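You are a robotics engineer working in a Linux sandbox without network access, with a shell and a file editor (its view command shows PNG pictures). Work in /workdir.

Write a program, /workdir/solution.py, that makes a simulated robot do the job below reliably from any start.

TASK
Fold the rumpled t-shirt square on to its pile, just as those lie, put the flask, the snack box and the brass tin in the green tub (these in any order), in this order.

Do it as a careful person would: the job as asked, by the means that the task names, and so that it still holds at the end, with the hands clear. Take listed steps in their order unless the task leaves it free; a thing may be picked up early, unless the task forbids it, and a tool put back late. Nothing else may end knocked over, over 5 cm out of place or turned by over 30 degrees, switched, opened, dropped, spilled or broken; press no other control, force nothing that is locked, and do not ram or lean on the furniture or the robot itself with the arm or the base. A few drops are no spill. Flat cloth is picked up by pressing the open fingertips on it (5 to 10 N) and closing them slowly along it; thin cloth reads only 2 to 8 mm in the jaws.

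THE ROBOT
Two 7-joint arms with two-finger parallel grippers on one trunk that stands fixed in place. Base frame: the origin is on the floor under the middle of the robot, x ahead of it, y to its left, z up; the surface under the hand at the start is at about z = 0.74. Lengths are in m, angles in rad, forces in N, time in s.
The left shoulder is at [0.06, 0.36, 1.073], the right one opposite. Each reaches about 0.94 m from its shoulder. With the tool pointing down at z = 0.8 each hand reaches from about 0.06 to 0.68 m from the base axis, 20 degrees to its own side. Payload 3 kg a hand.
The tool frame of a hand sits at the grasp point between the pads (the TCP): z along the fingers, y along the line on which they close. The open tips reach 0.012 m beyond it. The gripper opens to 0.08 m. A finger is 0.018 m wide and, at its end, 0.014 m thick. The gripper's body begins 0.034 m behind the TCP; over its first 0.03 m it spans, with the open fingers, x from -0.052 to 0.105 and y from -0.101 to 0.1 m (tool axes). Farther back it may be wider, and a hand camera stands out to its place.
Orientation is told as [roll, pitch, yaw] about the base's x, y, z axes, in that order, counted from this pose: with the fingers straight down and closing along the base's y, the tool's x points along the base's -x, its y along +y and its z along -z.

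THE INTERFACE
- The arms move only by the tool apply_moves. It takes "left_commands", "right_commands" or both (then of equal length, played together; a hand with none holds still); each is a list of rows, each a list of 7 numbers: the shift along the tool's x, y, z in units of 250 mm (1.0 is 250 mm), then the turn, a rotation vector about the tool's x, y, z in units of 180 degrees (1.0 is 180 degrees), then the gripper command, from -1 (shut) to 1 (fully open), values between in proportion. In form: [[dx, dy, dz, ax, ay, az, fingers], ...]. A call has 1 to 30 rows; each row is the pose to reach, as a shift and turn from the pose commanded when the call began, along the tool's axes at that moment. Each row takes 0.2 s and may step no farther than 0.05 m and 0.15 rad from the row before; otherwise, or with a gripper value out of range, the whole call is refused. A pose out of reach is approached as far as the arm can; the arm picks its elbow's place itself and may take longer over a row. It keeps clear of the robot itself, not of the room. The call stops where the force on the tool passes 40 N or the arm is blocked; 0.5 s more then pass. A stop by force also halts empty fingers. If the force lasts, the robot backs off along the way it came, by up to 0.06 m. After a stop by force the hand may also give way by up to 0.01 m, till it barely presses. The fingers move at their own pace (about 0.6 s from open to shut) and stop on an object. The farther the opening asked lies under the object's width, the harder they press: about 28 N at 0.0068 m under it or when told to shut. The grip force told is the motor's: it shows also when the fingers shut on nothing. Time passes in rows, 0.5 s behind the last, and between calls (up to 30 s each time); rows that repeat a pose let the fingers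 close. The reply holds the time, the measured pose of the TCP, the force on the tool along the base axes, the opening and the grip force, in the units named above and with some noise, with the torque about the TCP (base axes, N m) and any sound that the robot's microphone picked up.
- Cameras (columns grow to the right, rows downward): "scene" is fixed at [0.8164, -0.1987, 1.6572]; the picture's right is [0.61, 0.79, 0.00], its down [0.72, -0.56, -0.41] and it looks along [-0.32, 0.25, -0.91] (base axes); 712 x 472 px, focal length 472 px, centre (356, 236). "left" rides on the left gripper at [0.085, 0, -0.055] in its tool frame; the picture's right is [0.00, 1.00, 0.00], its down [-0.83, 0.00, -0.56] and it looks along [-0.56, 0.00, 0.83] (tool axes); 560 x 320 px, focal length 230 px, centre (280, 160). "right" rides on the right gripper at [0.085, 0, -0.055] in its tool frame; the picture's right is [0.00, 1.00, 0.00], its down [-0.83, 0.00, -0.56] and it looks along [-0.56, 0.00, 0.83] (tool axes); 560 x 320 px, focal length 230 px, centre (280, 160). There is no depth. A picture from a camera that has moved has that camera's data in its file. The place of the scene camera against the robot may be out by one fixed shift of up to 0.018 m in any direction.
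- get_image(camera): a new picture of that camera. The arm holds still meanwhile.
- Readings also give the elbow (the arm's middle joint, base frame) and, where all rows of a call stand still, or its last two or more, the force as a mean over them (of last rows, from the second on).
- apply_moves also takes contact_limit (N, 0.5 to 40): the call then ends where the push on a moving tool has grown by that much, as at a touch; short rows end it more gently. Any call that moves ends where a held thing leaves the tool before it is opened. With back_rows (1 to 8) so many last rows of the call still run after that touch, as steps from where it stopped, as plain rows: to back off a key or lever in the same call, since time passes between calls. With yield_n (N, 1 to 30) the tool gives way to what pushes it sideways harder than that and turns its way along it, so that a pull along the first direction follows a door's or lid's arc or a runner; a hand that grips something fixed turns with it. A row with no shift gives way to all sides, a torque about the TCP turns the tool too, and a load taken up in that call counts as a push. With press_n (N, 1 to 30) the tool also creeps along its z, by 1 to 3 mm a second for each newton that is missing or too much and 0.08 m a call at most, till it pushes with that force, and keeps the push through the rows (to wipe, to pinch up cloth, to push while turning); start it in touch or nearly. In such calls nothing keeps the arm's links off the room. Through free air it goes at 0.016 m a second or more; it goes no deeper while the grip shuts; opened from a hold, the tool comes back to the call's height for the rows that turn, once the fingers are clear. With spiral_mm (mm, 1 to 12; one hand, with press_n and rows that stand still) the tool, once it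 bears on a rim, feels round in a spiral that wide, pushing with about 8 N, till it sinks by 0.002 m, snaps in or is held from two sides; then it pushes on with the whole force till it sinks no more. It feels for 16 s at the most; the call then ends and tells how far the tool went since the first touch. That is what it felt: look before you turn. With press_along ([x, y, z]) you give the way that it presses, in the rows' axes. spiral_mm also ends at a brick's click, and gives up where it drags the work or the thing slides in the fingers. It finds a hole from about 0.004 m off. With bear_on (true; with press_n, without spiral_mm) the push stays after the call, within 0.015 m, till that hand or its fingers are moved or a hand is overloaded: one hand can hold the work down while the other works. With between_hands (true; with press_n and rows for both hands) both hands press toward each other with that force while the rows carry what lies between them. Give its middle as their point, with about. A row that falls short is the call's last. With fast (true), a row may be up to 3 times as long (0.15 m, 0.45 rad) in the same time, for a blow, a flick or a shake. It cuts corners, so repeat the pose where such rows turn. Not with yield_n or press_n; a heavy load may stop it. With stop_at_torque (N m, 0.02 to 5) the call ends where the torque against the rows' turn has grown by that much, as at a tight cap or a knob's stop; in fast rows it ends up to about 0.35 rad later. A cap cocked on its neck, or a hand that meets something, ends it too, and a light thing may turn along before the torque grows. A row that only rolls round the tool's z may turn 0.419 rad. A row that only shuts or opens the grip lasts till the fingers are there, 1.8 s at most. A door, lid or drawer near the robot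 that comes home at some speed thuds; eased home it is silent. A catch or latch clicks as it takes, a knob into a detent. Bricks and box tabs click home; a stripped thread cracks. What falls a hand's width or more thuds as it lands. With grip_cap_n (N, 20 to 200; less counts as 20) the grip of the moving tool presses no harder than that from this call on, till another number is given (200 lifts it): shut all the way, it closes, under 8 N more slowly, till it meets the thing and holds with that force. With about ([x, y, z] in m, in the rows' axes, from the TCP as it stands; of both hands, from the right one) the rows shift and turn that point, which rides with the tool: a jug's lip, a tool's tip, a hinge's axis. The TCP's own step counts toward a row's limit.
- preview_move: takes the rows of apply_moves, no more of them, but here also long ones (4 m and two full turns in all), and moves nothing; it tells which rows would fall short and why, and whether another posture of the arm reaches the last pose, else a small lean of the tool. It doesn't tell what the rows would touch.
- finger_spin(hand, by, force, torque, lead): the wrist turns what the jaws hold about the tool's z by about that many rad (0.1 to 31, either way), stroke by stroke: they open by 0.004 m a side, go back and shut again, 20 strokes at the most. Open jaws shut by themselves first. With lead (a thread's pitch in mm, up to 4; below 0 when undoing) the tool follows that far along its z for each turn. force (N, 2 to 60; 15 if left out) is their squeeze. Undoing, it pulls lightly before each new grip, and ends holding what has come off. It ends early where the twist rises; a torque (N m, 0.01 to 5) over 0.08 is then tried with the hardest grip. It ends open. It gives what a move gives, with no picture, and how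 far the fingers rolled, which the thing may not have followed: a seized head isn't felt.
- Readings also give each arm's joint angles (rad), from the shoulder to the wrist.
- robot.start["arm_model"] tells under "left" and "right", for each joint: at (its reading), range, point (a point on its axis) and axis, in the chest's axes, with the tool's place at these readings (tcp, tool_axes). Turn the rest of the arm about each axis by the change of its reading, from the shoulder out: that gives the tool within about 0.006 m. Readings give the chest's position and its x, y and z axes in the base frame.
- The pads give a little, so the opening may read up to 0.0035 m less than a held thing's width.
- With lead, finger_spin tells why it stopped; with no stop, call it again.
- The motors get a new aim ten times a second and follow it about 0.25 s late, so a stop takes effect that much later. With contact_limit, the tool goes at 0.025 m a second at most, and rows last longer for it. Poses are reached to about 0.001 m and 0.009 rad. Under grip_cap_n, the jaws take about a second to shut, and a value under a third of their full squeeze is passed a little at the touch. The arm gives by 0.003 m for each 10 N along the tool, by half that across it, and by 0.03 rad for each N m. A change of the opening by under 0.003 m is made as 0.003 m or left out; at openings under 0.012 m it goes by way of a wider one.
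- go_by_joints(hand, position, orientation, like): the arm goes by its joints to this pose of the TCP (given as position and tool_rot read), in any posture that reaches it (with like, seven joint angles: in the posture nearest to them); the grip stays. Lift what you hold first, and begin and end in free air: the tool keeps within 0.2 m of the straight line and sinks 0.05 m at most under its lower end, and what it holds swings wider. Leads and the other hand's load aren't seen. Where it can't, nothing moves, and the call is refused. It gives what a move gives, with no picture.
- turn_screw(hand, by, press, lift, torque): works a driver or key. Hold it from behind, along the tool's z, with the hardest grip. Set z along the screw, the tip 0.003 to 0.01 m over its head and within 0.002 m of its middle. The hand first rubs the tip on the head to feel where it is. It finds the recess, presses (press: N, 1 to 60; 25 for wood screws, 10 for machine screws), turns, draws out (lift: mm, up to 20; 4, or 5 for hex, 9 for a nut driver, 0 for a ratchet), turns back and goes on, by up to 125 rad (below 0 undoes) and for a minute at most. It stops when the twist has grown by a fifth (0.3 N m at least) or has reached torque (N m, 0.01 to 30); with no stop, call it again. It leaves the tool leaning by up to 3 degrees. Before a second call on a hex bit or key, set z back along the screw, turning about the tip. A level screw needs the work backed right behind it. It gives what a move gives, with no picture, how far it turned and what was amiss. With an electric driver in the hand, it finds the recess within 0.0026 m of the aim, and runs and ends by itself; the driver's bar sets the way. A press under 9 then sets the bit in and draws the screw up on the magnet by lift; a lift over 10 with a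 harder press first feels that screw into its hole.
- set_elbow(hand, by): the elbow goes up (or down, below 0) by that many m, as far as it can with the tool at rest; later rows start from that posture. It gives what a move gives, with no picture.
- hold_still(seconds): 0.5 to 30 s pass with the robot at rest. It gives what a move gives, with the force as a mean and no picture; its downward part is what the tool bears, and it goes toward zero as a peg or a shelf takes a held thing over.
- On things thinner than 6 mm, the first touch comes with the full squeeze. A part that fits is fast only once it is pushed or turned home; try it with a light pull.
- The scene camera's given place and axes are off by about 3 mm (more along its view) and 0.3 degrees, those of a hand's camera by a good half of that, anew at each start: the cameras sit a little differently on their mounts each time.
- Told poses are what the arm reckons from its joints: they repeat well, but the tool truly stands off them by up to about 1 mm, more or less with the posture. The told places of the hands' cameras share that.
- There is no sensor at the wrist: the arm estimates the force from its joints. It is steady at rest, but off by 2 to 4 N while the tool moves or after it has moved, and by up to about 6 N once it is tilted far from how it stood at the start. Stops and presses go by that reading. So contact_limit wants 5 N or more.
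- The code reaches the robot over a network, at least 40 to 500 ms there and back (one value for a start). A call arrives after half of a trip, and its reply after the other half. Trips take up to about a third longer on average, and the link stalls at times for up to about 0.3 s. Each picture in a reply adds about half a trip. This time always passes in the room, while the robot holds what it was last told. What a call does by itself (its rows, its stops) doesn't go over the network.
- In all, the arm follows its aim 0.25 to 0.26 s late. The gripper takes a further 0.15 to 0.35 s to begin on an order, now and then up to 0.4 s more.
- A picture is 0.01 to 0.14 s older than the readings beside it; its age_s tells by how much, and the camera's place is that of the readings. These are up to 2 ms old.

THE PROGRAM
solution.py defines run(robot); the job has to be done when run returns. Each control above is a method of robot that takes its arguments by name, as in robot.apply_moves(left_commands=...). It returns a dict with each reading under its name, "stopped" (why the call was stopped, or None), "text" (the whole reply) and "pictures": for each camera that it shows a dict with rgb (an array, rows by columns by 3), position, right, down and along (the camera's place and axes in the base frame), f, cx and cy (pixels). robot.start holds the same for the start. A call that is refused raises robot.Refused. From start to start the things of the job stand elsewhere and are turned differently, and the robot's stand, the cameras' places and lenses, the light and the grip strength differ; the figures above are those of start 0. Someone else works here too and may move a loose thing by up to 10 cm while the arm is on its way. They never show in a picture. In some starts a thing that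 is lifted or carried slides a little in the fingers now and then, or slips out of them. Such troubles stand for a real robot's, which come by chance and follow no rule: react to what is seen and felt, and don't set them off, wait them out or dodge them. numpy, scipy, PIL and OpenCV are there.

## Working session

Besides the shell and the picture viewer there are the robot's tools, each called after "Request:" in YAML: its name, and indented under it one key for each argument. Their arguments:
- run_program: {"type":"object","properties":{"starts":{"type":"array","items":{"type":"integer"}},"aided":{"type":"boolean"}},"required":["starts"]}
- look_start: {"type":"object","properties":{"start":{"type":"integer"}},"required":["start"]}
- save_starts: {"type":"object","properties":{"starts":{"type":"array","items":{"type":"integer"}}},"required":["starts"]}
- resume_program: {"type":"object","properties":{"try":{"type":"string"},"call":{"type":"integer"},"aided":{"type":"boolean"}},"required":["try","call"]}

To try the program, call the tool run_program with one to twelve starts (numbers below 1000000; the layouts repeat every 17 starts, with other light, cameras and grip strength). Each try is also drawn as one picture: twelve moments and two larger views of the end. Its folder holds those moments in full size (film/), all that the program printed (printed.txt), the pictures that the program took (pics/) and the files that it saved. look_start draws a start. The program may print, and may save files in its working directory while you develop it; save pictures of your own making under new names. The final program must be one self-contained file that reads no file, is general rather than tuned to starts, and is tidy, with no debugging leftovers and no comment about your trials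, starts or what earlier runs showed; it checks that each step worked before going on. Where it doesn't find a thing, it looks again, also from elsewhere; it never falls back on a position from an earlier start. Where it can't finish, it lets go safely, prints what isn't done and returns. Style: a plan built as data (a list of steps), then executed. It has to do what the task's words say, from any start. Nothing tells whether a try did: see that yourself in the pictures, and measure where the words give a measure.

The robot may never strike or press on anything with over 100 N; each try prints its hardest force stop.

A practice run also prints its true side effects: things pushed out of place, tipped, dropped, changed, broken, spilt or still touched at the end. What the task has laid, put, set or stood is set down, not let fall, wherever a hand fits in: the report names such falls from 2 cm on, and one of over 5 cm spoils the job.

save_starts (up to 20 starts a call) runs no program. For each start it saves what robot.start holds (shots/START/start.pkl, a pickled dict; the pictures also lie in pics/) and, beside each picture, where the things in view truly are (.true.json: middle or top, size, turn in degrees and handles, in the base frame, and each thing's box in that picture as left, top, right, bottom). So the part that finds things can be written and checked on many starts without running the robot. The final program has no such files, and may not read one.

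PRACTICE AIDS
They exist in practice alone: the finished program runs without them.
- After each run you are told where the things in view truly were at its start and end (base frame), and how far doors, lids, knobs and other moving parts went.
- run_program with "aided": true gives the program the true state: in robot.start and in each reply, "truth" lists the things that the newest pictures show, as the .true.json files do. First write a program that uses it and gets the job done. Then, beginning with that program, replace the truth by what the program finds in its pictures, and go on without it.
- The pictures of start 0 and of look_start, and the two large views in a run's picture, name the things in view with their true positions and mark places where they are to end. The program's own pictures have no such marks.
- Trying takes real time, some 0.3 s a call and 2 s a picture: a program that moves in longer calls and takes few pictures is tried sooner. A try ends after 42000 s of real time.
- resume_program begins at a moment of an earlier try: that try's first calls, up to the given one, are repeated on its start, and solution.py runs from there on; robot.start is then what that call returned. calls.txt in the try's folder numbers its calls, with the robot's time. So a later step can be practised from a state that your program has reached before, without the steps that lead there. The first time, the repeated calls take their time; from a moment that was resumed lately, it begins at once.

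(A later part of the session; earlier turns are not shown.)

```bash
cd /workdir; cat src/5_cloth*
```

```text
# ---------------------------------------------------------------------------------------------
# Handling the cloth: pinch it, let it hang, and draw it down on to the table or the pile.
# ---------------------------------------------------------------------------------------------

# opening: before the fingers shut; height: of the pressed cloth; firm: reading of a good hold
Pinch = namedtuple("Pinch", "opening height firm")
FLAT_PINCH = Pinch(0.03, 0.002, 0.0021)
CORNER_PINCH = Pinch(0.03, 0.0032, 0.0021)
DEEP_PINCH = Pinch(0.056, 0.005, 0.0038)
PILE_PINCH = Pinch(0.056, 0.054, 0.0021)
PITCHES = (0, 0.15, -0.15, 0.3, -0.3, -0.55)
SPLAYS = (0, 0.15, 0.3, 0.45)
RELEASE_LEAN = 0.4
CATCH_BEARING = -1.3

# inward: the direction on the table that is to point at the other hand once the cloth hangs
# along: the hand's place then, from the middle of the line that the cloth hangs from
Grip = namedtuple("Grip", "xy inward closing pinch along")
# axis: of that line; forward: the way the hands go last; upright: share of the lift that is
# straight up; track: rows of x, y, height and how far the cloth's top has lain down (-1 to 1)
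Lay = namedtuple("Lay", "axis forward upright track")


class Cloth:
    """Takes up the cloth with one hand or both, and lays it down again."""

    def __init__(self, rig):
        self.rig = rig

    def carried(self, hand, xy, height, yaw, tilt):
        """Ways of the shut hand: clear of the table, and tilted further where its reach ends."""
        tilt = tilt + self.rig.arms[hand].reach_tilt(tips_at(xy, height, yaw, tilt, 0.0))
        ways = tips_at(xy, height, yaw, tilt, 0.0)
        lowest_corner = (axes_of(ways)[..., 2, :] @ HAND_CORNERS.T).min(axis=-1)
        ways[..., 2] = np.maximum(ways[..., 2], TABLE + 0.012 - lowest_corner)
        return ways

    def laying(self, hand, lay, along, yaw, splay):
        """The ways of a hand through a lay, and those on which it then leaves the cloth."""
        track = np.array(lay.track, float) + [*(along * unit(lay.axis)), 0, 0]
        homeward = 0.2 * unit(bearing(HOME[hand][:2] - track[-1, :2]))
        leaving = ((0.02, 0.004, 0), (0.04, 0.03, 0), (0.04, 0.06, 0), (0, 0.19, 1))
        away = [track[-1] + [*(ahead * unit(lay.forward) + part * homeward), up, 0]
                for ahead, up, part in leaving]
        rows = np.vstack([track, away])
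        tilt = -RELEASE_LEAN * rows[:, 3:] * unit(lay.forward)
        tilt -= splay * np.sign(along) * unit(lay.axis)
        tilt[-1] = 0
        ways = self.carried(hand, rows[:, :2], rows[:, 2], yaw, tilt)
        ways[len(track):, 6] = 0.02
        return ways[:len(track)], ways[len(track):]

    def options(self, hand, grip, middle, swing, lay, skews):
        """A hand's ways of coming down on a grip, lifting it with a swing, and laying it."""
        outward = lay.axis + np.pi * (grip.along < 0)
        turn = swing + wrap(outward + np.pi - grip.inward - swing)
        share = np.r_[0, np.linspace(0, 1, 7)][:, None]
        radius = (1 - share) * length(grip.xy - middle) + share * abs(grip.along)
        xy = (1 - share) * middle + share * lay.track[0][:2]
        xy += radius * unit(outward - (1 - share[:, 0]) * swing).T
        risen = np.minimum(1, lay.upright + 1.2 * share[1:, 0])
        height = np.r_[grip.pinch.height + 0.037, lay.track[0][2] * risen]
        steps = np.array([0.07, 0.022, 0.011, 0.005, 0]) + grip.pinch.height
        turns, leaning, options = share[:, 0] * turn, np.minimum(1, 3 * share), []
        for skew, pitch, splay in itertools.product(skews, PITCHES, SPLAYS):
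            for yaw in usable_yaws(hand, grip.closing + skew - QUARTER, np.pi):
                down = tips_at(grip.xy, steps, yaw, pitch * unit(yaw), grip.pinch.opening)
                tilt = (leaning * splay * unit(grip.inward + turns).T
                        + (1 - leaning) * pitch * unit(yaw + turns).T)
                up = self.carried(hand, xy, height, yaw + turns, tilt)
                laying = self.laying(hand, lay, grip.along, yaw + turn, splay)
                cost = 3 * abs(skew) + 2 * abs(pitch) + splay + 0.05 * abs(yaw)
                options.append(Option([down[:1], down[1:], up, *laying], cost))
        return options

    def plan(self, grips, lay, skews):
        """The best hands and postures for the grips. A single grip is the right hand's."""
        middle = np.mean([grip.xy for grip in grips], axis=0)
        if len(grips) == 1:
            options = self.options("right", grips[0], middle, 0.0, lay, skews)
            return self.rig.choose({"right": options})
        choices = [Choice({}, {}, np.inf)]
        for held in (dict(zip(HANDS, grips)), dict(zip(HANDS, grips[::-1]))):
            first = wrap(bearing(held["left"].xy - middle) - QUARTER)
            last = wrap(lay.axis - QUARTER * np.sign(held["left"].along))
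            if max(abs(first), abs(last)) < 2.0:
                options = {hand: self.options(hand, grip, middle, last - first, lay, skews)
                           for hand, grip in held.items()}
                choices.append(self.rig.choose(options))
        return min(choices, key=lambda choice: choice.cost)

    def best(self, candidates, skews=(0.0,)):
        """Of candidates (cost, grips, lay): the best one's choice and lay, or two Nones."""
        least, best = np.inf, (None, None)
        for cost, grips, lay in sorted(candidates, key=lambda candidate: candidate[0]):
            if cost < least:
                choice = self.plan(grips, lay, skews)
                if choice.cost < TOO_COSTLY and cost + choice.cost < least:
                    least, best = cost + choice.cost, (choice, lay)
        return best

    def holding(self, hands):
        return all(self.rig.width(hand) > 0.0006 for hand in hands)

    def pinch(self, choice, pinch):
        """Press the open fingertips on the cloth and shut them. Tells whether all hands hold."""
        rig = self.rig
        idle = {hand: rig.force(hand)[2] for hand in choice.legs}
        rig.play(choice, 1)
        empty = list(choice.legs)
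        for attempt in range(3):
            if attempt:
                wider = pinch.opening + 0.008 * attempt
                rig.move({hand: [rig.changed(hand, opening=wider)] for hand in empty})
            for _ in range(4):
                lacks = {hand: 8 + 4 * attempt - abs(rig.force(hand)[2] - idle[hand])
                         for hand in empty}
                if all(-6 < lack < 4 for lack in lacks.values()):
                    break
                rig.move({hand: [rig.changed(hand, (0, 0, -0.00035 * lack))]
                          for hand, lack in lacks.items()})
            rig.move({hand: [rig.changed(hand, opening=0.0)] for hand in empty})
            empty = [hand for hand in empty if rig.width(hand) < pinch.firm / (1 + attempt // 2)]
            if not empty:
                return True
        return False

    def lift(self, choice, pinch):
        """Pinch the cloth and lift it. If that fails, let go and tell so."""
        self.rig.begin(choice)
        if self.pinch(choice, pinch) and self.rig.play(choice, 2) and self.holding(choice.legs):
            return True
        self.let_go(choice.legs)
        return False

    def lay(self, layings, pace):
        """Lay the cloth down and leave it. Tells whether it was held to the end."""
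        rig = self.rig
        arrived = rig.move({hand: ways for hand, (ways, _) in layings.items()}, step=pace)
        if not (arrived and self.holding(layings)):
            self.let_go(layings)
            return False
        rig.move({hand: [rig.changed(hand, opening=away[0, 6])]
                  for hand, (_, away) in layings.items()})
        rig.move({hand: away[:-1] for hand, (_, away) in layings.items()}, step=0.02)
        rig.move({hand: away[-1:] for hand, (_, away) in layings.items()})
        return True

    def handle(self, choice, pinch, pace):
        layings = {hand: legs[3:] for hand, legs in choice.legs.items()}
        return self.lift(choice, pinch) and self.lay(layings, pace)

    def let_go(self, hands):
        """Draw whatever is still held down toward the middle of the table, and open the hands."""
        rig = self.rig
        middle = np.mean([rig.aim[hand][:3] for hand in hands], axis=0)
        if middle[2] > TABLE + 0.13:
            shift = 0.2 * unit(bearing([0.6, 0.0] - middle[:2]))
            rig.move({hand: [self.carried(hand, pose[:2] + shift, np.float64(0.09), pose[3],
                                          pose[4:6].clip(-0.3, 0.3))]
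                      for hand, pose in rig.aim.items() if hand in hands})
        rig.move({hand: [rig.changed(hand, opening=0.05)] for hand in hands})
        rig.move({hand: [rig.changed(hand, (0, 0, 0.08))] for hand in hands})

    def give_up(self):
        """Put down whatever a shut hand still holds."""
        shut = [hand for hand in HANDS if self.rig.aim[hand][6] == 0]
        if shut:
            self.let_go(shut)

    @staticmethod
    def catching(tip, tilt, crowded=0):
        """The left hand's ways of coming up under a tip that hangs in the air.

        Where a second tip crowds it from one side, a finger first sweeps it away from that one.
        """
        steps = [(0.12, 0, -0.045), (0.01, 0, -0.04)]
        sweep = [(0, 0, 0.001), (0, 0.036, 0.003), (0, 0.038, 0.017)]
        steps += sweep if crowded else [(0, 0, 0.016)]
        return np.array([way(tip[:2] - spun([back, crowded * aside], CATCH_BEARING), tip[2] + up,
                             CATCH_BEARING, tilt * unit(CATCH_BEARING), 0.042)
                         for back, aside, up in steps])

    def catch(self, lay):
        """With the left hand, take the sleeve that hangs lowest from the right hand."""
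        rig = self.rig
        top = rig.aim["right"][:3]
        views = np.array([way(top[:2] - 0.3 * unit(yaw), top[2] - 0.43, yaw, 1.2 * unit(yaw))
                          for yaw in CATCH_BEARING + np.array([-0.5, 0, 0.5])])
        views[:, :3] -= axes_of(views) @ CAMERA_ON_TOOL
        laying = self.laying("left", lay, 0.22, CATCH_BEARING, 0.15)
        expected = top - [0, 0, 0.44]
        options = [Option([views, self.catching(expected, tilt), *laying], 8 * (1.9 - tilt))
                   for tilt in (1.9, 1.75, 1.6, 1.45)]
        choice = rig.choose({"left": options})
        rig.swing_out("left", 0.0)
        rig.enter(choice)
        for _ in range(4):
            pictures = []
            for view in views:
                rig.move({"left": [view]})
                pictures.append(rig.picture("left"))
            tip, crowded = hanging_sleeve(pictures, top)
            if tip is None:
                return False
            ways = self.catching(tip, length(choice.legs["left"][1][0, 4:6]), crowded)
            if rig.move({"left": ways[:2]}) and rig.move({"left": ways[2:]}, step=0.014):
                rig.move({"left": [rig.changed("left", opening=0.0)]})
                if rig.width("left") > 0.001:
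                    return True
            rig.move({"left": ways[[-1, 1, 0]]})
        return False


# ---------------------------------------------------------------------------------------------
# Spreading and folding the shirt.
# ---------------------------------------------------------------------------------------------

HANG = np.array([0.56, -0.12, 0.72])
HAND_RANGE = (0.28, 0.92)
FOLD_ROLL = 0.012
FOLDED_TOP = TABLE + 0.06
SKEWS = (0.0, 0.4, -0.4, 0.8, -0.8)
FLAT_ENOUGH, DOUBLED_ENOUGH, FRONT_SHOWS = 0.86, 0.89, 0.022
SMOOTH_DOUBLED, SMOOTH_FOLDED = 0.14, 0.25
MOST_MOVES = 17
# rows of: how far the hands are short of where the crease is to lie, height, how far laid
DOUBLING = ((0.3, 0.25, 0), (0.32, 0.22, 0), (0.14, 0.06, 0.5), (0.08, 0.03, 0.8),
            (FLAT_PINCH.opening / 2, 0.015, 1))
# the cloth between the hands and the first fold on the pile
FREE = 2 * SIDE_FOLD - DEEP_PINCH.opening / 2
# rows of: how far the hands are past that fold, height over the pile, how far laid
FOLDING = ((-0.21, 0.35, 0), (-0.21, 0.34, 0), (FREE - 0.081, 0.075, -0.3),
           (FREE - 0.041, 0.06, -0.3), (0.03, FREE - 0.021, 0), (-0.005, FREE - 0.013, 0.3),
           (0.045 - FREE, 0.05, 1), (-FREE, 0.022, 1))


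class Shirt:
    """The shirt: what it looks like now, and the moves that take it a stage on."""

    def __init__(self, rig, bench):
        self.rig, self.bench, self.cloth = rig, bench, Cloth(rig)
        self.sight = self.close_up = None
        self.moves_left = MOST_MOVES

    def take_in(self, pictures):
        shadows = []
        for name, picture in itertools.product(("pile", "brass tin"), pictures):
            box, top = self.rig.obstacles[name]
            eye, rim = np.array(picture["position"]), box.rim(0.016)
            raised = eye[:2] + (rim - eye[:2]) * (eye[2] - TABLE) / (eye[2] - top)
            shadows.append(cv2.convexHull(np.vstack([rim, raised]).astype(np.float32))[:, 0])
        self.sight = Sight(pictures, self.bench.low + 0.005, self.bench.high, shadows)
        if self.sight.area > 0.005:
            self.bench.shirt = self.sight.extent()
        return self.sight.whole

    def find(self):
        if not self.take_in(self.bench.overview):
            self.search()

    def search(self):
        if not self.take_in(self.bench.look_over()):
            self.take_in(self.bench.look_over(-0.12) + self.bench.look_over(0.12))
        if self.sight.area < 0.005:
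            raise Trouble("the shirt is not to be seen")

    def look(self):
        centre, _, sides = self.bench.shirt
        close = np.clip(1.45 * max(sides), 0.35, 0.44)
        for offsets, height in (([0.0], close), ([-0.14, 0.14], 0.5)):
            if self.take_in(self.rig.look_down(centre + np.outer(offsets, [1, 0]), height)):
                return
        self.search()

    def face_up(self, lie):
        """The lie, set right by the collar, if the collar's front shows; else None."""
        self.close_up, = self.rig.look_down([lie.place([0, 0.03])], 0.303)
        contrast, neck = find_collar(self.close_up, lie, TABLE + 0.003)
        return lie._replace(neck=neck) if contrast > FRONT_SHOWS else None

    def prepare(self, candidates, skews=(0.0,)):
        """The best of the candidates. The shirt is looked for next where that one lays it."""
        choice, lay = self.cloth.best(candidates, skews)
        if choice:
            middle = np.mean([lay.track[1][:2], lay.track[-1][:2]], axis=0)
            self.bench.shirt = Box(middle, 0.0, (0.3, 0.3))
        return choice, lay

    def along_table(self, forward, drop):
        """The lay, toward the robot or away from it, of cloth that hangs by `drop`."""
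        near, back = self.bench.low[0], -np.cos(forward)
        end = max(0.41, near + 0.045) if back > 0 else max(0.79, near + 0.42)
        start = np.clip(end + back * (drop + 0.11), *HAND_RANGE)
        return Lay(QUARTER, forward, 0.4, [(x, -0.02, height, laid) for x, height, laid in (
            (np.clip(start, 0.5, 0.66), drop + 0.04, 0), (start, drop + 0.03, 0),
            (end + back * 0.1, 0.08, 0.3), (end, 0.012, 1))])

    def hang_and_spread(self):
        """Hang the shirt by a sleeve, take the other one too, and lay out what hangs between."""
        lay = self.along_table(np.pi, 0.33)
        up = lay._replace(upright=0.5, track=[(*(HANG + [0, 0.22, 0]), 0)] + lay.track)
        grips = [Grip(self.sight.foothold(tip, direction), direction + np.pi, direction,
                      CORNER_PINCH, -0.22)
                 for tip, direction in self.sight.cuffs()[:2] + self.sight.tips()]
        choice, _ = self.prepare([(9 * rank, [grip], up) for rank, grip in enumerate(grips)], SKEWS)
        if not choice:
            raise Trouble("no corner of the shirt is in reach")
        if self.cloth.lift(choice, CORNER_PINCH):
            hands = HANDS if self.cloth.catch(lay) else ("right",)
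            aim = self.rig.aim
            half = np.clip(length(aim["left"][:3] - aim["right"][:3]) - 0.01, 0.2, 0.5) / 2
            if "left" not in hands:
                self.rig.go_home(["left"])
            layings = {hand: self.cloth.laying(hand, lay, SIDE[hand] * half, aim[hand][3], 0.15)
                       for hand in hands}
            self.cloth.lay(layings, 0.04)

    def spread_by(self, corners, closings, drop, turn_over=None):
        """Lift the shirt by two corners and lay it out. False if the arms cannot do that."""
        ends = [self.sight.foothold(corner, closing) for corner, closing in zip(corners, closings)]
        span, axis = length(ends[0] - ends[1]) + 0.004, bearing(ends[0] - ends[1])
        body_side = np.sign((self.sight.points.mean(axis=0) - ends[0]) @ unit(axis - QUARTER))
        candidates = []
        for sense, forward in itertools.product((1, -1), (np.pi, 0.0)):
            grips = [Grip(xy, axis + np.pi * (1 - k), closing, CORNER_PINCH,
                          sense * span * (0.5 - k))
                     for k, (xy, closing) in enumerate(zip(ends, closings))]
            if turn_over in (None, sense * body_side * np.cos(forward) > 0):
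                candidates.append((abs(wrap(axis - sense * QUARTER)) + 5 * (forward == 0), grips,
                                   self.along_table(forward, drop)))
        choice, _ = self.prepare(candidates, SKEWS[:3])
        if choice:
            self.cloth.handle(choice, CORNER_PINCH, 0.04)
        return bool(choice)

    def spread_by_hem(self, corners, turn_over=None):
        closing = bearing(corners[0] - corners[1]) + QUARTER
        return self.spread_by(corners, [closing, closing], LENGTH - 0.01, turn_over)

    def spread_by_sleeves(self):
        """After a lay by a sleeve and a hem corner, the other sleeve shows its cuff."""
        tips = self.sight.tips(2.2)
        for cuff in self.sight.cuffs()[:2] if tips else []:
            other = max(tips, key=lambda tip: length(tip[0] - cuff[0]))
            if cuff[0][0] > other[0][0] + 0.1 and length(other[0] - cuff[0]) > 0.38:
                return self.spread_by(*zip(cuff, other), 0.33)
        return False

    def double(self, lie):
        """Lift the flat shirt by its middle line and lay it doubled, the collar's half on top."""
        marks = [lie.place([side * (HALF_WIDTH - 0.011), CREASE]) for side in (1, -1)]
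        ends = [self.sight.foothold(mark, lie.heading, 0.022, 6) for mark in marks]
        span = length(ends[0] - ends[1]) + 0.003
        grips = [Grip(xy, lie.heading + side * QUARTER, lie.heading, FLAT_PINCH, side * span / 2)
                 for side, xy in zip((1, -1), ends)]
        candidates = []
        for shift in (0.0, -0.03, 0.03, -0.055, -0.075):
            x, y = max(0.56, self.bench.low[0] + 0.2) + shift, PILE_STAND.centre[1] + 0.165 + CREASE
            track = [(x, y - short, height, laid) for short, height, laid in DOUBLING]
            candidates.append((30 * abs(shift), grips, Lay(0.0, QUARTER, 1.0, track)))
        choice, _ = self.prepare(candidates)
        if choice:
            self.cloth.handle(choice, FLAT_PINCH, 0.03)
        return bool(choice)

    def spread_and_double(self):
        """Work on the shirt, whatever it looks like, until it lies doubled with its front up."""
        moves = ["none"]
        while True:
            self.look()
            if moves[-1] == "double":
                lie, match = self.sight.fit(DOUBLED)
                limit = SMOOTH_DOUBLED * moves.count("double")
                if (match > DOUBLED_ENOUGH and self.face_up(lie)
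                        and pleats(self.close_up, lie, TABLE, 0.11) < limit):
                    return
            if not self.moves_left:
                raise Trouble("the shirt could not be spread")
            self.moves_left -= 1
            moves.append(self.next_move(moves[-1]))

    def next_move(self, last):
        """Make the most telling move that the shirt's state allows, and tell which it was."""
        lie, match = self.sight.fit(FLAT)
        if match > FLAT_ENOUGH:
            front = self.face_up(lie)
            if front and self.double(front):
                return "double"
            hem = lie.place([[HALF_WIDTH, LENGTH], [-HALF_WIDTH, LENGTH]])
            if self.spread_by_hem(hem, not front):
                return "hem"
        elif last != "hem":
            hem = self.sight.hem()
            if hem is not None and any(self.spread_by_hem(hem, over) for over in (False, True)):
                return "hem"
            if last == "hang" and self.spread_by_sleeves():
                return "sleeves"
        self.hang_and_spread()
        return "hang"

    def fold_onto_pile(self):
        """Lift the doubled shirt by one side's fold line and lay it on the pile in a Z.

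        The far side comes down first, the middle is laid back over it, and the side that hangs
        from the hands goes under last.
        """
        self.look()
        lie, match = self.sight.fit(DOUBLED)
        front = self.face_up(lie)
        if match < DOUBLED_ENOUGH or not front:
            raise Trouble("the shirt no longer lies doubled")
        across = unit(lie.heading + QUARTER)
        lie = lie._replace(neck=lie.neck + across * ((front.neck - lie.neck) @ across))
        pile, top = self.rig.obstacles["pile"]
        middle, closing = lie.place([0, CREASE / 2]), lie.heading + QUARTER
        candidates = []
        for side in (1, -1):
            marks = [lie.place([side * (SIDE_FOLD - FOLD_ROLL), down]) for down in (0.048, CREASE)]
            ends = [self.sight.foothold(mark, closing, 0.024, 6) for mark in marks]
            grips = [Grip(xy, lie.heading + np.pi * k, closing, DEEP_PINCH,
                          (middle - xy) @ unit(lie.heading)) for k, xy in enumerate(ends)]
            forward = pile.heading + side * QUARTER
            track = [(*(pile.centre - (SIDE_FOLD + past) * unit(forward)), top - TABLE + up, laid)
                     for past, up, laid in FOLDING]
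            candidates.append((0.0, grips, Lay(pile.heading, forward, 0.9, track)))
        choice, _ = self.prepare(candidates)
        if not choice or not self.cloth.handle(choice, DEEP_PINCH, 0.028):
            raise Trouble("the shirt was not laid on the pile")
        self.bench.shirt = None
        self.bench.note("pile", pile, FOLDED_TOP - KINDS["pile"].height)

    def check_fold(self):
        """The shirt has to keep within the pile's outline and show its collar in the middle."""
        pile = self.bench.things["pile"]
        picture, = self.rig.look_down([pile.centre], 0.42, period=QUARTER)
        outlines = [on_plane(picture, outline, FOLDED_TOP)
                    for outline in whole_blobs(picture, "yellow")]
        outline = max(outlines, key=len, default=np.zeros((1, 2)))
        if pile.gap(outline).max() > 0.02 or np.ptp(outline, axis=0).min() < SIDE_FOLD:
            raise Trouble("the shirt sticks out over the pile")
        lie = lie_on(pile)
        contrast, neck = find_collar(picture, lie, FOLDED_TOP)
        if contrast < FRONT_SHOWS or abs((neck - lie.neck) @ unit(pile.heading + QUARTER)) > 0.024:
            raise Trouble("the collar does not show in the middle")
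        if pleats(picture, lie, FOLDED_TOP, 0.075) > SMOOTH_FOLDED:
            raise Trouble("the shirt is not smooth")

    def take_off_pile(self):
        """Draw the shirt off the fetched pile to the left, to begin anew."""
        pile = self.bench.things["pile"]
        if length(pile.centre - PILE_STAND.centre) > 0.12:
            return
        self.bench.note("pile", pile)
        self.take_in(self.bench.look_over())
        spots, pinch = [pile.centre], PILE_PINCH
        if self.sight.area > 0.008:
            if pile.gap(self.sight.points).min() > 0.04 or self.sight.fit(DOUBLED)[1] > FLAT_ENOUGH:
                return
            tips = sorted((tip for tip, _ in self.sight.tips()), key=pile.gap, reverse=True)
            spots, pinch = [self.sight.foothold(tip, QUARTER) for tip in tips[:3]], CORNER_PINCH
        x = max(0.46, self.bench.low[0] + 0.12)
        track = [(x + 0.08, 0.17, 0.42, 0), (x + 0.08, 0.17, 0.25, 0), (x, 0.17, 0.03, 1)]
        lay = Lay(QUARTER, np.pi, 0.9, track)
        candidates = [(0.0, [Grip(xy, QUARTER, QUARTER, pinch, -0.001)], lay) for xy in spots]
        choice, _ = self.prepare(candidates, SKEWS)
        if choice:
            self.cloth.handle(choice, pinch, 0.04)
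```

```bash
cd /workdir; cat src/4_things.py src/6_plan.py
```

```text
# ---------------------------------------------------------------------------------------------
# Handling the rigid things.
# ---------------------------------------------------------------------------------------------

# height: of the TCP over the thing's foot; width: between the pads; opening: on the way in
Grasp = namedtuple("Grasp", "height width opening squeeze")
FULL_GRIP, LIGHT_GRIP = 200, 20
GRASPS = {"tub": Grasp(0.028, 0.004, 0.04, FULL_GRIP),
          "flask": Grasp(0.108, 0.05, WIDE_OPEN, FULL_GRIP),
          "snack box": Grasp(0.026, 0.053, WIDE_OPEN, LIGHT_GRIP),
          "brass tin": Grasp(0.028, 0.054, WIDE_OPEN, FULL_GRIP)}
TUB_FLOOR = TABLE + 0.005
PLACES_IN_TUB = {"snack box": (-0.033, 0.024), "brass tin": (0.03, -0.042), "flask": (0.05, 0.035)}
SURVEY = {"right": [(x, -0.5) for x in (0.38, 0.52, 0.66, 0.80)],
          "left": [(x, 0.08) for x in (0.38, 0.52, 0.66, 0.80)]}
SMALL_THINGS = ("flask", "snack box", "brass tin")
# a flask on its side is gripped as high as one that stood on this floor
FALLEN = TABLE + 0.028 - GRASPS["flask"].height
PILE_STAND = Box(np.array([0.52, -0.145]), -0.3, KINDS["pile"].sides)
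PUSH_STEP = 0.023
SHARPEST_BEND = 4.0


def lie_on(pile):
    """How a shirt lies on the pile."""
    return Lie(pile.centre + 0.1 * unit(pile.heading), pile.heading + np.pi)


def steered(start, goal, side):
    """Centres and headings on a bend, a straight and a bend that take a pushed box toward a goal.

    The box moves square to one of its sides: `side` quarter turns from its heading.
    """
    error = goal.centre - start.centre
    bend = SHARPEST_BEND * np.linspace(0, length(error), 3 + int(length(error) / PUSH_STEP))
    turn = np.clip(wrap(goal.heading - start.heading), -bend[-1], bend[-1])
    least, most = np.maximum(-bend, turn - bend[::-1]), np.minimum(bend, turn + bend[::-1])
    headings = start.heading + np.clip(np.linspace(-1, 1, 201)[:, None], least, most)
    steps = unit((headings[:, 1:] + headings[:, :-1]) / 2 + side * QUARTER)
    tracks = np.cumsum(np.moveaxis(steps, 0, -1), axis=1)
    k = np.argmax(tracks[:, -1] @ error / length(tracks[:, -1]))
    scale = tracks[k, -1] @ error / length(tracks[k, -1]) ** 2
    return start.centre + scale * np.vstack([[0, 0], tracks[k]]), headings[k]


class Bench:
    """The table with the rigid things on it."""

    def __init__(self, rig):
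        self.rig = rig
        self.low = self.high = None
        self.things, self.homes, self.floors = {}, {}, {}
        self.overview, self.shirt = [], None
        self.chance = np.random.default_rng(0)

    def note(self, name, box, floor=TABLE):
        self.things[name], self.floors[name] = box, floor
        self.rig.obstacles[name] = (box, floor + KINDS[name].height)

    def all_but(self, *names):
        """The other things on the table, the shirt included, with the heights of their tops."""
        shapes = dict(self.rig.obstacles)
        if self.shirt:
            shapes["shirt"] = (self.shirt, TABLE + 0.075)
        return [(name, *shape) for name, shape in shapes.items() if name not in names]

    def look_over(self, shift=0.0):
        return [picture for hand, spots in SURVEY.items()
                for picture in self.rig.look_down(np.array(spots) + [0, shift], 0.5, [hand])]

    def survey(self):
        pictures = self.overview
        for shift in (0.0, 0.12, -0.12):
            pictures += self.look_over(shift)
            table = find_table(pictures)
            found = {name: find_thing(pictures, name) for name in KINDS}
            missing = [name for name, shape in dict(found, table=table).items() if shape is None]
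            if not missing:
                break
        else:
            raise Trouble("could not find: " + ", ".join(missing))
        self.low, self.high = table
        self.rig.wall = self.high[0] + 0.02
        for name, box in found.items():
            self.note(name, box)
        self.face_pile()

    def face_pile(self):
        """Let the pile's heading point to the end at which its collars lie."""
        pile, top = self.see("pile"), TABLE + KINDS["pile"].height
        picture, = self.rig.look_down([pile.centre], 0.42)
        headings = pile.heading + np.array([0, np.pi])
        lies = [lie_on(pile._replace(heading=heading)) for heading in headings]
        contrasts = [find_collar(picture, lie, top)[0] for lie in lies]
        self.note("pile", pile._replace(heading=wrap(headings[np.argmax(contrasts)])))

    def spot(self, name, pictures):
        """Take note of where the pictures show a thing. Tells whether they do."""
        fallen = find_fallen_flask(pictures) if name == "flask" else None
        floor, heading = max(self.floors[name], TABLE), self.things[name].heading
        box = find_thing(pictures, name, floor)
        if fallen:
            self.note(name, fallen, FALLEN)
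        elif box:
            heading += wrap(box.heading - heading, np.pi)
            self.note(name, box._replace(heading=heading), floor)
        return bool(fallen or box)

    def see(self, name):
        """Look at a thing from right above; if it is not there, all round that place."""
        top = max(self.floors[name] - TABLE, 0) + KINDS[name].height
        height = top + (0.28 if name in SMALL_THINGS else 0.36)
        for _ in range(3):
            last = self.things[name].centre
            around = last + np.outer([-0.14, 0, 0.14], [1, 0])
            if not (self.spot(name, self.rig.look_down([last], height, period=QUARTER))
                    or self.spot(name, self.rig.look_down(around, 0.5))
                    or self.spot(name, self.look_over())):
                raise Trouble(f"the {name} is not to be seen")
            if length(self.things[name].centre - last) < 0.03:
                break
        return self.things[name]

    def busy_areas(self):
        """Where the shirt is worked on, and where the pile and the pushing hand pass."""
        far, pile = max(0.88, self.low[0] + 0.53), self.things["pile"]
        centres, headings = steered(pile, self.pile_stand(), 1)
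        return [Box(np.array([(self.low[0] + far) / 2, 0.02]), 0.0, (far - self.low[0], 0.64)),
                Box(pile.centre - [0, 0.08], pile.heading, (0.28, 0.3)),
                *(Box(centre, heading, (0.28, 0.24))
                  for centre, heading in zip(centres[::3], headings[::3]))]

    def pile_stand(self):
        """Where both hands reach the pile, turned so that one is not right behind the other."""
        x, y = PILE_STAND.centre
        return PILE_STAND._replace(centre=np.array([max(x, self.low[0] + 0.1), y]))

    def room_at(self, name, heading, centres, areas, ignore=()):
        """How much room a thing would have at each of the centres."""
        rim = Box(np.zeros(2), heading, KINDS[name].sides).rim()
        rims = centres[:, None] + np.vstack([rim, rim / 2, [0, 0]])
        room = np.min([area.gap(rims).min(axis=1) for area in areas], axis=0, initial=1.0)
        room -= 0.05 * (name == "flask")
        for other, box, _ in self.all_but(name, *ignore):
            spare = 0.07 if "flask" in (name, other) else 0.035
            room = np.minimum(room, box.gap(rims).min(axis=1) - spare)
        return room

    def free_spots(self, name, areas, ignore=(), both_hands=False):
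        """Places on the table for a thing, the best first."""
        axes = [np.arange(low, high, 0.015) for low, high in zip(self.low, self.high)]
        centres = np.array(list(itertools.product(*axes)))
        spans = np.array([length(centres - arm.shoulder[:2]) for arm in self.rig.arms.values()])
        span = (spans.max(axis=0) if both_hands else spans.min(axis=0)) - 0.07 * (name == "tub")
        effort = 0.3 * span if both_hands else 0.03 * length(centres - self.things[name].centre)
        spots = []
        first = self.homes.get(name, self.things[name]).heading
        squared = first + wrap(np.array([0, QUARTER]) - first, np.pi)
        for heading in squared if name == "tub" else [first]:
            half = Box(np.zeros(2), heading, KINDS[name].sides).rim().max(axis=0)
            inset = half - 0.015 if name == "tub" else np.full(2, 0.05)
            fits = ((centres > self.low + inset)
                    & (centres < self.high - inset - [0.05, 0])).all(axis=1)
            fits &= (span > 0.33) & (span < 0.85) & (length(centres) > 0.38)
            room = self.room_at(name, heading, centres, areas, ignore)
            cost = effort + 0.9 * np.maximum(0, span - 0.76) - np.minimum(room, 0.05)
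            spots += [(cost[k], Box(centres[k], heading, KINDS[name].sides))
                      for k in np.flatnonzero(fits & (room > -0.02))]
        kept = []
        for _, box in sorted(spots, key=lambda spot: spot[0]):
            if len(kept) < 8 and all(length(box.centre - other.centre) > 0.06 for other in kept):
                kept.append(box)
        return kept

    def holds(self, name, hand):
        """Ways of gripping a thing: the place of the TCP from its middle, and the yaw."""
        box = self.things[name]
        if name == "tub":
            walls = [(box.heading + k * QUARTER, box.sides[k % 2] / 2 - 0.004) for k in range(4)]
            return [(out * unit(angle), yaw, 5 * (out - 0.08)) for angle, out in walls
                    for yaw in usable_yaws(hand, angle + QUARTER, np.pi)]
        is_round = name != "snack box" and self.floors[name] != FALLEN
        yaws = usable_yaws(hand, 0.0, 0.49) if is_round else usable_yaws(hand, box.heading, np.pi)
        return [(np.zeros(2), yaw, 0.0) for yaw in yaws]

    def carry_heights(self, name, line):
        """How high the thing's foot has to be along a line, to pass over what is in the way."""
        radius = length(KINDS[name].sides) / 2 + 0.025
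        heights = np.full(len(line), TABLE + 0.025)
        for _, box, top in self.all_but(name):
            heights = np.maximum(heights, np.where(box.gap(line) < radius, top + 0.025, 0))
        return ndimage.maximum_filter1d(heights, 3, mode="nearest")

    def carrying(self, name, line, floor, hold, lean, turn):
        """The legs of a carry along a line: over, down, across, down again and away.

        A flask that has fallen over is tipped upright on the way.
        """
        grasp, (offset, yaw, _) = GRASPS[name], hold
        tipping = (self.floors[name] == FALLEN) * QUARTER * np.cos(yaw - self.things[name].heading)
        above = grasp.height + 0.025 * lean * (name == "tub")
        path = np.array([way(xy + spun(offset, part * turn), z + above, yaw + part * turn,
                             (part * tipping - lean) * unit(yaw + part * turn), 0.0)
                         for (*xy, z), part in zip(line, np.linspace(0, 1, len(line)))])
        hover = np.array([KINDS[name].height - grasp.height + 0.095, 0.04, 0.02, 0])[:, None]
        take, put = np.tile(path[0], (4, 1)), np.tile(path[-1], (4, 1))
        take[:, 2], put[:, 2] = self.floors[name] + above, floor + above
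        take[:, :3] -= hover * axes_of(path[0])[:, 2]
        put[:, :3] -= hover * axes_of(path[-1])[:, 2]
        take[:, 6], put[:3, 6] = grasp.opening, grasp.width + 0.014
        across = np.vstack([path, put[3] + [0, 0, 0.025, 0, 0, 0, 0]])
        return [take[:1], take[1:], across, put[3:], put[2::-1]]

    def plan_carry(self, name, goal, floor, misses):
        """The best way of taking a thing to a goal. After misses, other ways get a chance."""
        box, in_tub = self.things[name], floor != TABLE
        if name == "tub":
            period, leans = 2 * np.pi, (0, 0.25, 0.5)
        elif in_tub and name != "flask":
            period, leans = np.pi, (0, 0.15, -0.15)
        else:
            period, leans = QUARTER, (0, 0.25, -0.2, 0.5, 0.75)
        count = 3 + int(length(goal.centre - box.centre) / 0.04)
        line = np.linspace(box.centre, goal.centre, count)
        line = np.c_[line, self.carry_heights(name, line)]
        choices = []
        for hand in HANDS:
            shoulder = self.rig.arms[hand].shoulder[:2]
            if max(length(xy - shoulder) for xy in (box.centre, goal.centre)) > 0.97:
                continue
            options = []
            for hold, lean in itertools.product(self.holds(name, hand), leans):
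                start = box.heading if name in ("tub", "snack box") else hold[1]
                turns = wrap(goal.heading - start, period) + period * np.arange(-2, 3)
                for turn in turns[np.abs(turns) < 2.4]:
                    cost = hold[2] + 2.5 * abs(lean) + 0.3 * abs(turn)
                    cost += min(misses, 3) * self.chance.random()
                    options.append(Option(self.carrying(name, line, floor, hold, lean, turn), cost))
            choices.append(self.rig.choose({hand: options}, (name, "tub") if in_tub else (name,)))
        return min(choices, key=lambda choice: choice.cost, default=Choice({}, {}, np.inf))

    def aim_again(self, name, hand, legs):
        """From right over a small thing, look again and mend the legs. False if it has moved."""
        floor, planned = self.floors[name], self.things[name]
        box = find_thing([self.rig.picture(hand)], name, floor)
        if box is None:
            return False
        self.note(name, box, floor)
        turn = wrap(box.heading - planned.heading, np.pi) * (name == "snack box")
        if length(box.centre - planned.centre) > 0.015 or abs(turn) > 0.2:
            return False
        for pose in (*legs[0], *legs[1], legs[2][0]):
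            pose[:2] += box.centre - planned.centre
            pose[3] += turn
        return self.rig.move({hand: legs[0]})

    def carry(self, name, choice, floor):
        """Take a thing up and set it down. Tells whether it stayed in the hand all the way."""
        rig, grasp = self.rig, GRASPS[name]
        (hand, legs), = choice.legs.items()
        rig.begin(choice)
        if name != "tub" and self.floors[name] != FALLEN and not self.aim_again(name, hand, legs):
            return False
        held = rig.play(choice, 1, contact_limit=10)
        if held:
            rig.move({hand: [rig.changed(hand, opening=0.0)]}, grip_cap_n=grasp.squeeze)
            held = 0.6 * grasp.width - 0.0017 < rig.width(hand) < grasp.width + 0.005
        if not held:
            rig.move({hand: [rig.changed(hand, opening=grasp.opening), legs[0][0]]},
                     grip_cap_n=FULL_GRIP)
            return False
        box, take, set_down = self.things[name], legs[1][-1], legs[3][0][2] - 0.002
        self.homes.setdefault(name, box)
        arrived = rig.play(choice, 2, step=0.016 if name == "flask" else 0.03)
        turn = rig.aim[hand][3] - take[3]
        centre = rig.aim[hand][:2] + spun(box.centre - take[:2], turn)
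        if not arrived:
            set_down, floor = set_down + TABLE - floor, TABLE
        if rig.width(hand) > grasp.width / 3:
            down = rig.changed(hand, (0, 0, set_down - rig.aim[hand][2]))
            rig.move({hand: [down]}, contact_limit=6)
        else:
            arrived = False
        rig.move({hand: [rig.changed(hand, opening=legs[4][0][6])]})
        rig.move({hand: [rig.changed(hand, legs[4][-1][:3] - legs[3][0][:3])]},
                 grip_cap_n=FULL_GRIP)
        self.note(name, Box(centre, box.heading + turn, box.sides), floor)
        return arrived

    def bring(self, name, goals_of, floor=TABLE, tolerance=0.03):
        """Bring a thing to the first of its goals that can be reached, and see that it is there.

        Where no single carry does that with ease, it is first set down where both hands reach it.
        """
        self.see(name)
        relays = 0
        for misses in range(8):
            goal, choice = self.first_carry(name, goals_of(), floor, misses)
            if choice.cost > TOO_COSTLY * 0.7 and relays < 2:
                relays += 1
                spots = self.free_spots(name, [], both_hands=True)
                _, relay = self.first_carry(name, spots, TABLE, misses)
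                if relay.cost < min(choice.cost, TOO_COSTLY):
                    self.carry(name, relay, TABLE)
                    self.see(name)
                    continue
            if choice.cost > TOO_COSTLY:
                raise Trouble(f"no safe way to carry the {name}")
            arrived = self.carry(name, choice, floor)
            miss = length(self.see(name).centre - goal.centre)
            if arrived and miss < tolerance and self.floors[name] != FALLEN:
                return
        raise Trouble(f"the {name} did not get to its place")

    def first_carry(self, name, goals, floor, misses):
        """The first goal that a carry reaches with ease; else the one that it reaches best."""
        best = (None, Choice({}, {}, np.inf))
        for goal in goals:
            choice = self.plan_carry(name, goal, floor, misses)
            if choice.cost < best[1].cost:
                best = (goal, choice)
            if choice.cost < TOO_COSTLY / 2:
                break
        return best

    def clear_room(self):
        """Set the tub and the small things aside, out of the way of the shirt and the pile."""
        def room(name, areas):
            box = self.things[name]
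            return self.room_at(name, box.heading, box.centre[None], areas)[0]

        busy = self.busy_areas()
        for_tub = [self.things["tub"]] + self.free_spots("tub", busy, SMALL_THINGS)[:1]
        kept_clear = busy + [box._replace(sides=np.add(box.sides, 0.07)) for box in for_tub]
        waiting = [name for name in SMALL_THINGS if room(name, kept_clear) < 0.01] + ["tub"]
        troubles = {}
        for name in waiting * 2:
            if name in waiting:
                areas = busy if name == "tub" else kept_clear
                try:
                    self.bring(name, partial(self.free_spots, name, areas))
                    waiting.remove(name)
                except Trouble as trouble:
                    troubles[name] = trouble
        for name in waiting:
            if room(name, busy) < 0:
                raise troubles[name]

    def put_tub_back(self):
        home = self.homes.get("tub")
        if home is None:
            return
        if self.shirt and self.shirt.gap(home.rim()).min() < 0:
            raise Trouble("the shirt lies where the tub stood")
        self.bring("tub", lambda: [home], tolerance=0.015)

    def put_in_tub(self, name):
        def goals():
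            tub = self.see("tub")
            centre = tub.centre + spun(PLACES_IN_TUB[name], tub.heading)
            return [Box(centre, tub.heading + QUARTER, KINDS[name].sides)]

        self.bring(name, goals, TUB_FLOOR)

    def fetch_pile(self):
        self.homes.setdefault("pile", self.see("pile"))
        self.slide_pile(self.pile_stand(), 0.035)

    def put_pile_back(self):
        if "pile" in self.homes:
            self.slide_pile(self.homes["pile"], 0.025)

    def slide_pile(self, goal, tolerance):
        """Push the pile over the table with the two open fingertips of one hand."""
        rig, pile = self.rig, self.things["pile"]
        for _ in range(10):
            askew = abs(wrap(goal.heading - pile.heading))
            if length(goal.centre - pile.centre) < tolerance and askew < 0.2:
                return
            end, choice = self.plan_push(pile, goal)
            rig.begin(choice)
            if rig.play(choice, 1, contact_limit=10) and rig.play(choice, 2, step=0.007):
                rig.play(choice, 3, step=0.014)
            (hand, legs), = choice.legs.items()
            shortfall = (legs[3][-1] - rig.aim[hand])[:2]
            self.note("pile", end._replace(centre=end.centre - shortfall), self.floors["pile"])
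            rig.move({hand: rig.aim[hand] + legs[4] - legs[3][-1]})
            pile = self.see("pile")
        raise Trouble("the pile did not get to its place")

    def plan_push(self, pile, goal):
        """The longest push toward the goal that a hand makes with ease, and where it ends."""
        along, across = spun(goal.centre - pile.centre, -pile.heading)
        side = int(np.sign(across)) if 2 * abs(across) > abs(along) else 2 * int(along < 0)
        centres, headings = steered(pile, goal, side)
        loaded = self.floors["pile"] > TABLE
        leans, pushes = (0.25, 0.12) if loaded else (0.25, 0.12, 0.02), []
        for count in sorted({min(count, len(centres)) for count in (16, 11, 7)}, reverse=True):
            rows = np.r_[0, 0, 1:count, count - 1, count - 1]
            normals = headings[rows] + side * QUARTER
            ahead = unit(normals).T
            gaps = np.r_[0.035, 0.035, np.full(count - 1, 0.01), 0.035, 0.035]
            xy = centres[rows] - (pile.sides[side % 2] / 2 + gaps[:, None]) * ahead
            heights = np.r_[0.08, np.full(count, 0.006), 0.012, 0.08]
            for hand in HANDS:
                options = []
                for yaw, lean in itertools.product(usable_yaws(hand, normals[0], np.pi), leans):
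                    ways = tips_at(xy, heights, yaw + normals - normals[0], lean * ahead, WIDE_OPEN)
                    camera_over_shirt = loaded and np.cos(yaw - normals[0]) < 0
                    cost = (8 + 16 * loaded) * (0.25 - lean) + 2 * camera_over_shirt
                    options.append(Option(np.split(ways, [1, 2, 3, -2]), cost))
                end = Box(centres[count - 1], headings[count - 1], pile.sides)
                pushes.append((end, self.rig.choose({hand: options}, ("pile",))))
            if min(choice.cost for _, choice in pushes) < 2.5:
                break
        return min(pushes, key=lambda push: push[1].cost)


# ---------------------------------------------------------------------------------------------
# The plan.
# ---------------------------------------------------------------------------------------------

# needs: the step that has to have worked before this one is tried
# remedy: what is done after a failure, before the step is tried anew
Step = namedtuple("Step", "title actions needs remedy", defaults=("look over the table", ()))
ROUNDS = 3


def make_plan(bench, shirt):
    return [
        Step("look over the table", [bench.survey, shirt.find], needs=None),
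        Step("make room", [bench.clear_room]),
        Step("fold the shirt on to the pile",
             [shirt.spread_and_double, bench.fetch_pile, shirt.fold_onto_pile, shirt.check_fold],
             needs="make room", remedy=[shirt.take_off_pile, bench.put_pile_back]),
        Step("put the pile back", [bench.put_pile_back]),
        Step("put the tub back", [bench.put_tub_back]),
        Step("put the snack box in the tub", [partial(bench.put_in_tub, "snack box")]),
        Step("put the brass tin in the tub", [partial(bench.put_in_tub, "brass tin")]),
        Step("put the flask in the tub", [partial(bench.put_in_tub, "flask")]),
        Step("take the hands away", [bench.rig.go_home], needs=None),
    ]


def carry_out(step, failures, give_up):
    """Do a step, after its remedy anew if it fails. Tells what went wrong in the end, or None."""
    trouble = None
    for _ in range(ROUNDS if step.remedy else 1):
        try:
            for action in [*step.remedy, *step.actions] if trouble else step.actions:
                action()
            return None
        except failures as failure:
            trouble = failure
            give_up()
    return trouble


def run(robot):
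    rig = Rig(robot)
    bench = Bench(rig)
    shirt = Shirt(rig, bench)
    done = {None}
    for step in make_plan(bench, shirt):
        if step.needs in done:
            trouble = carry_out(step, (Trouble, robot.Refused, ValueError), shirt.cloth.give_up)
        else:
            trouble = f"'{step.needs}' has to come first"
        if trouble:
            print(f"Not done: {step.title} ({trouble})")
        else:
            done.add(step.title)
```

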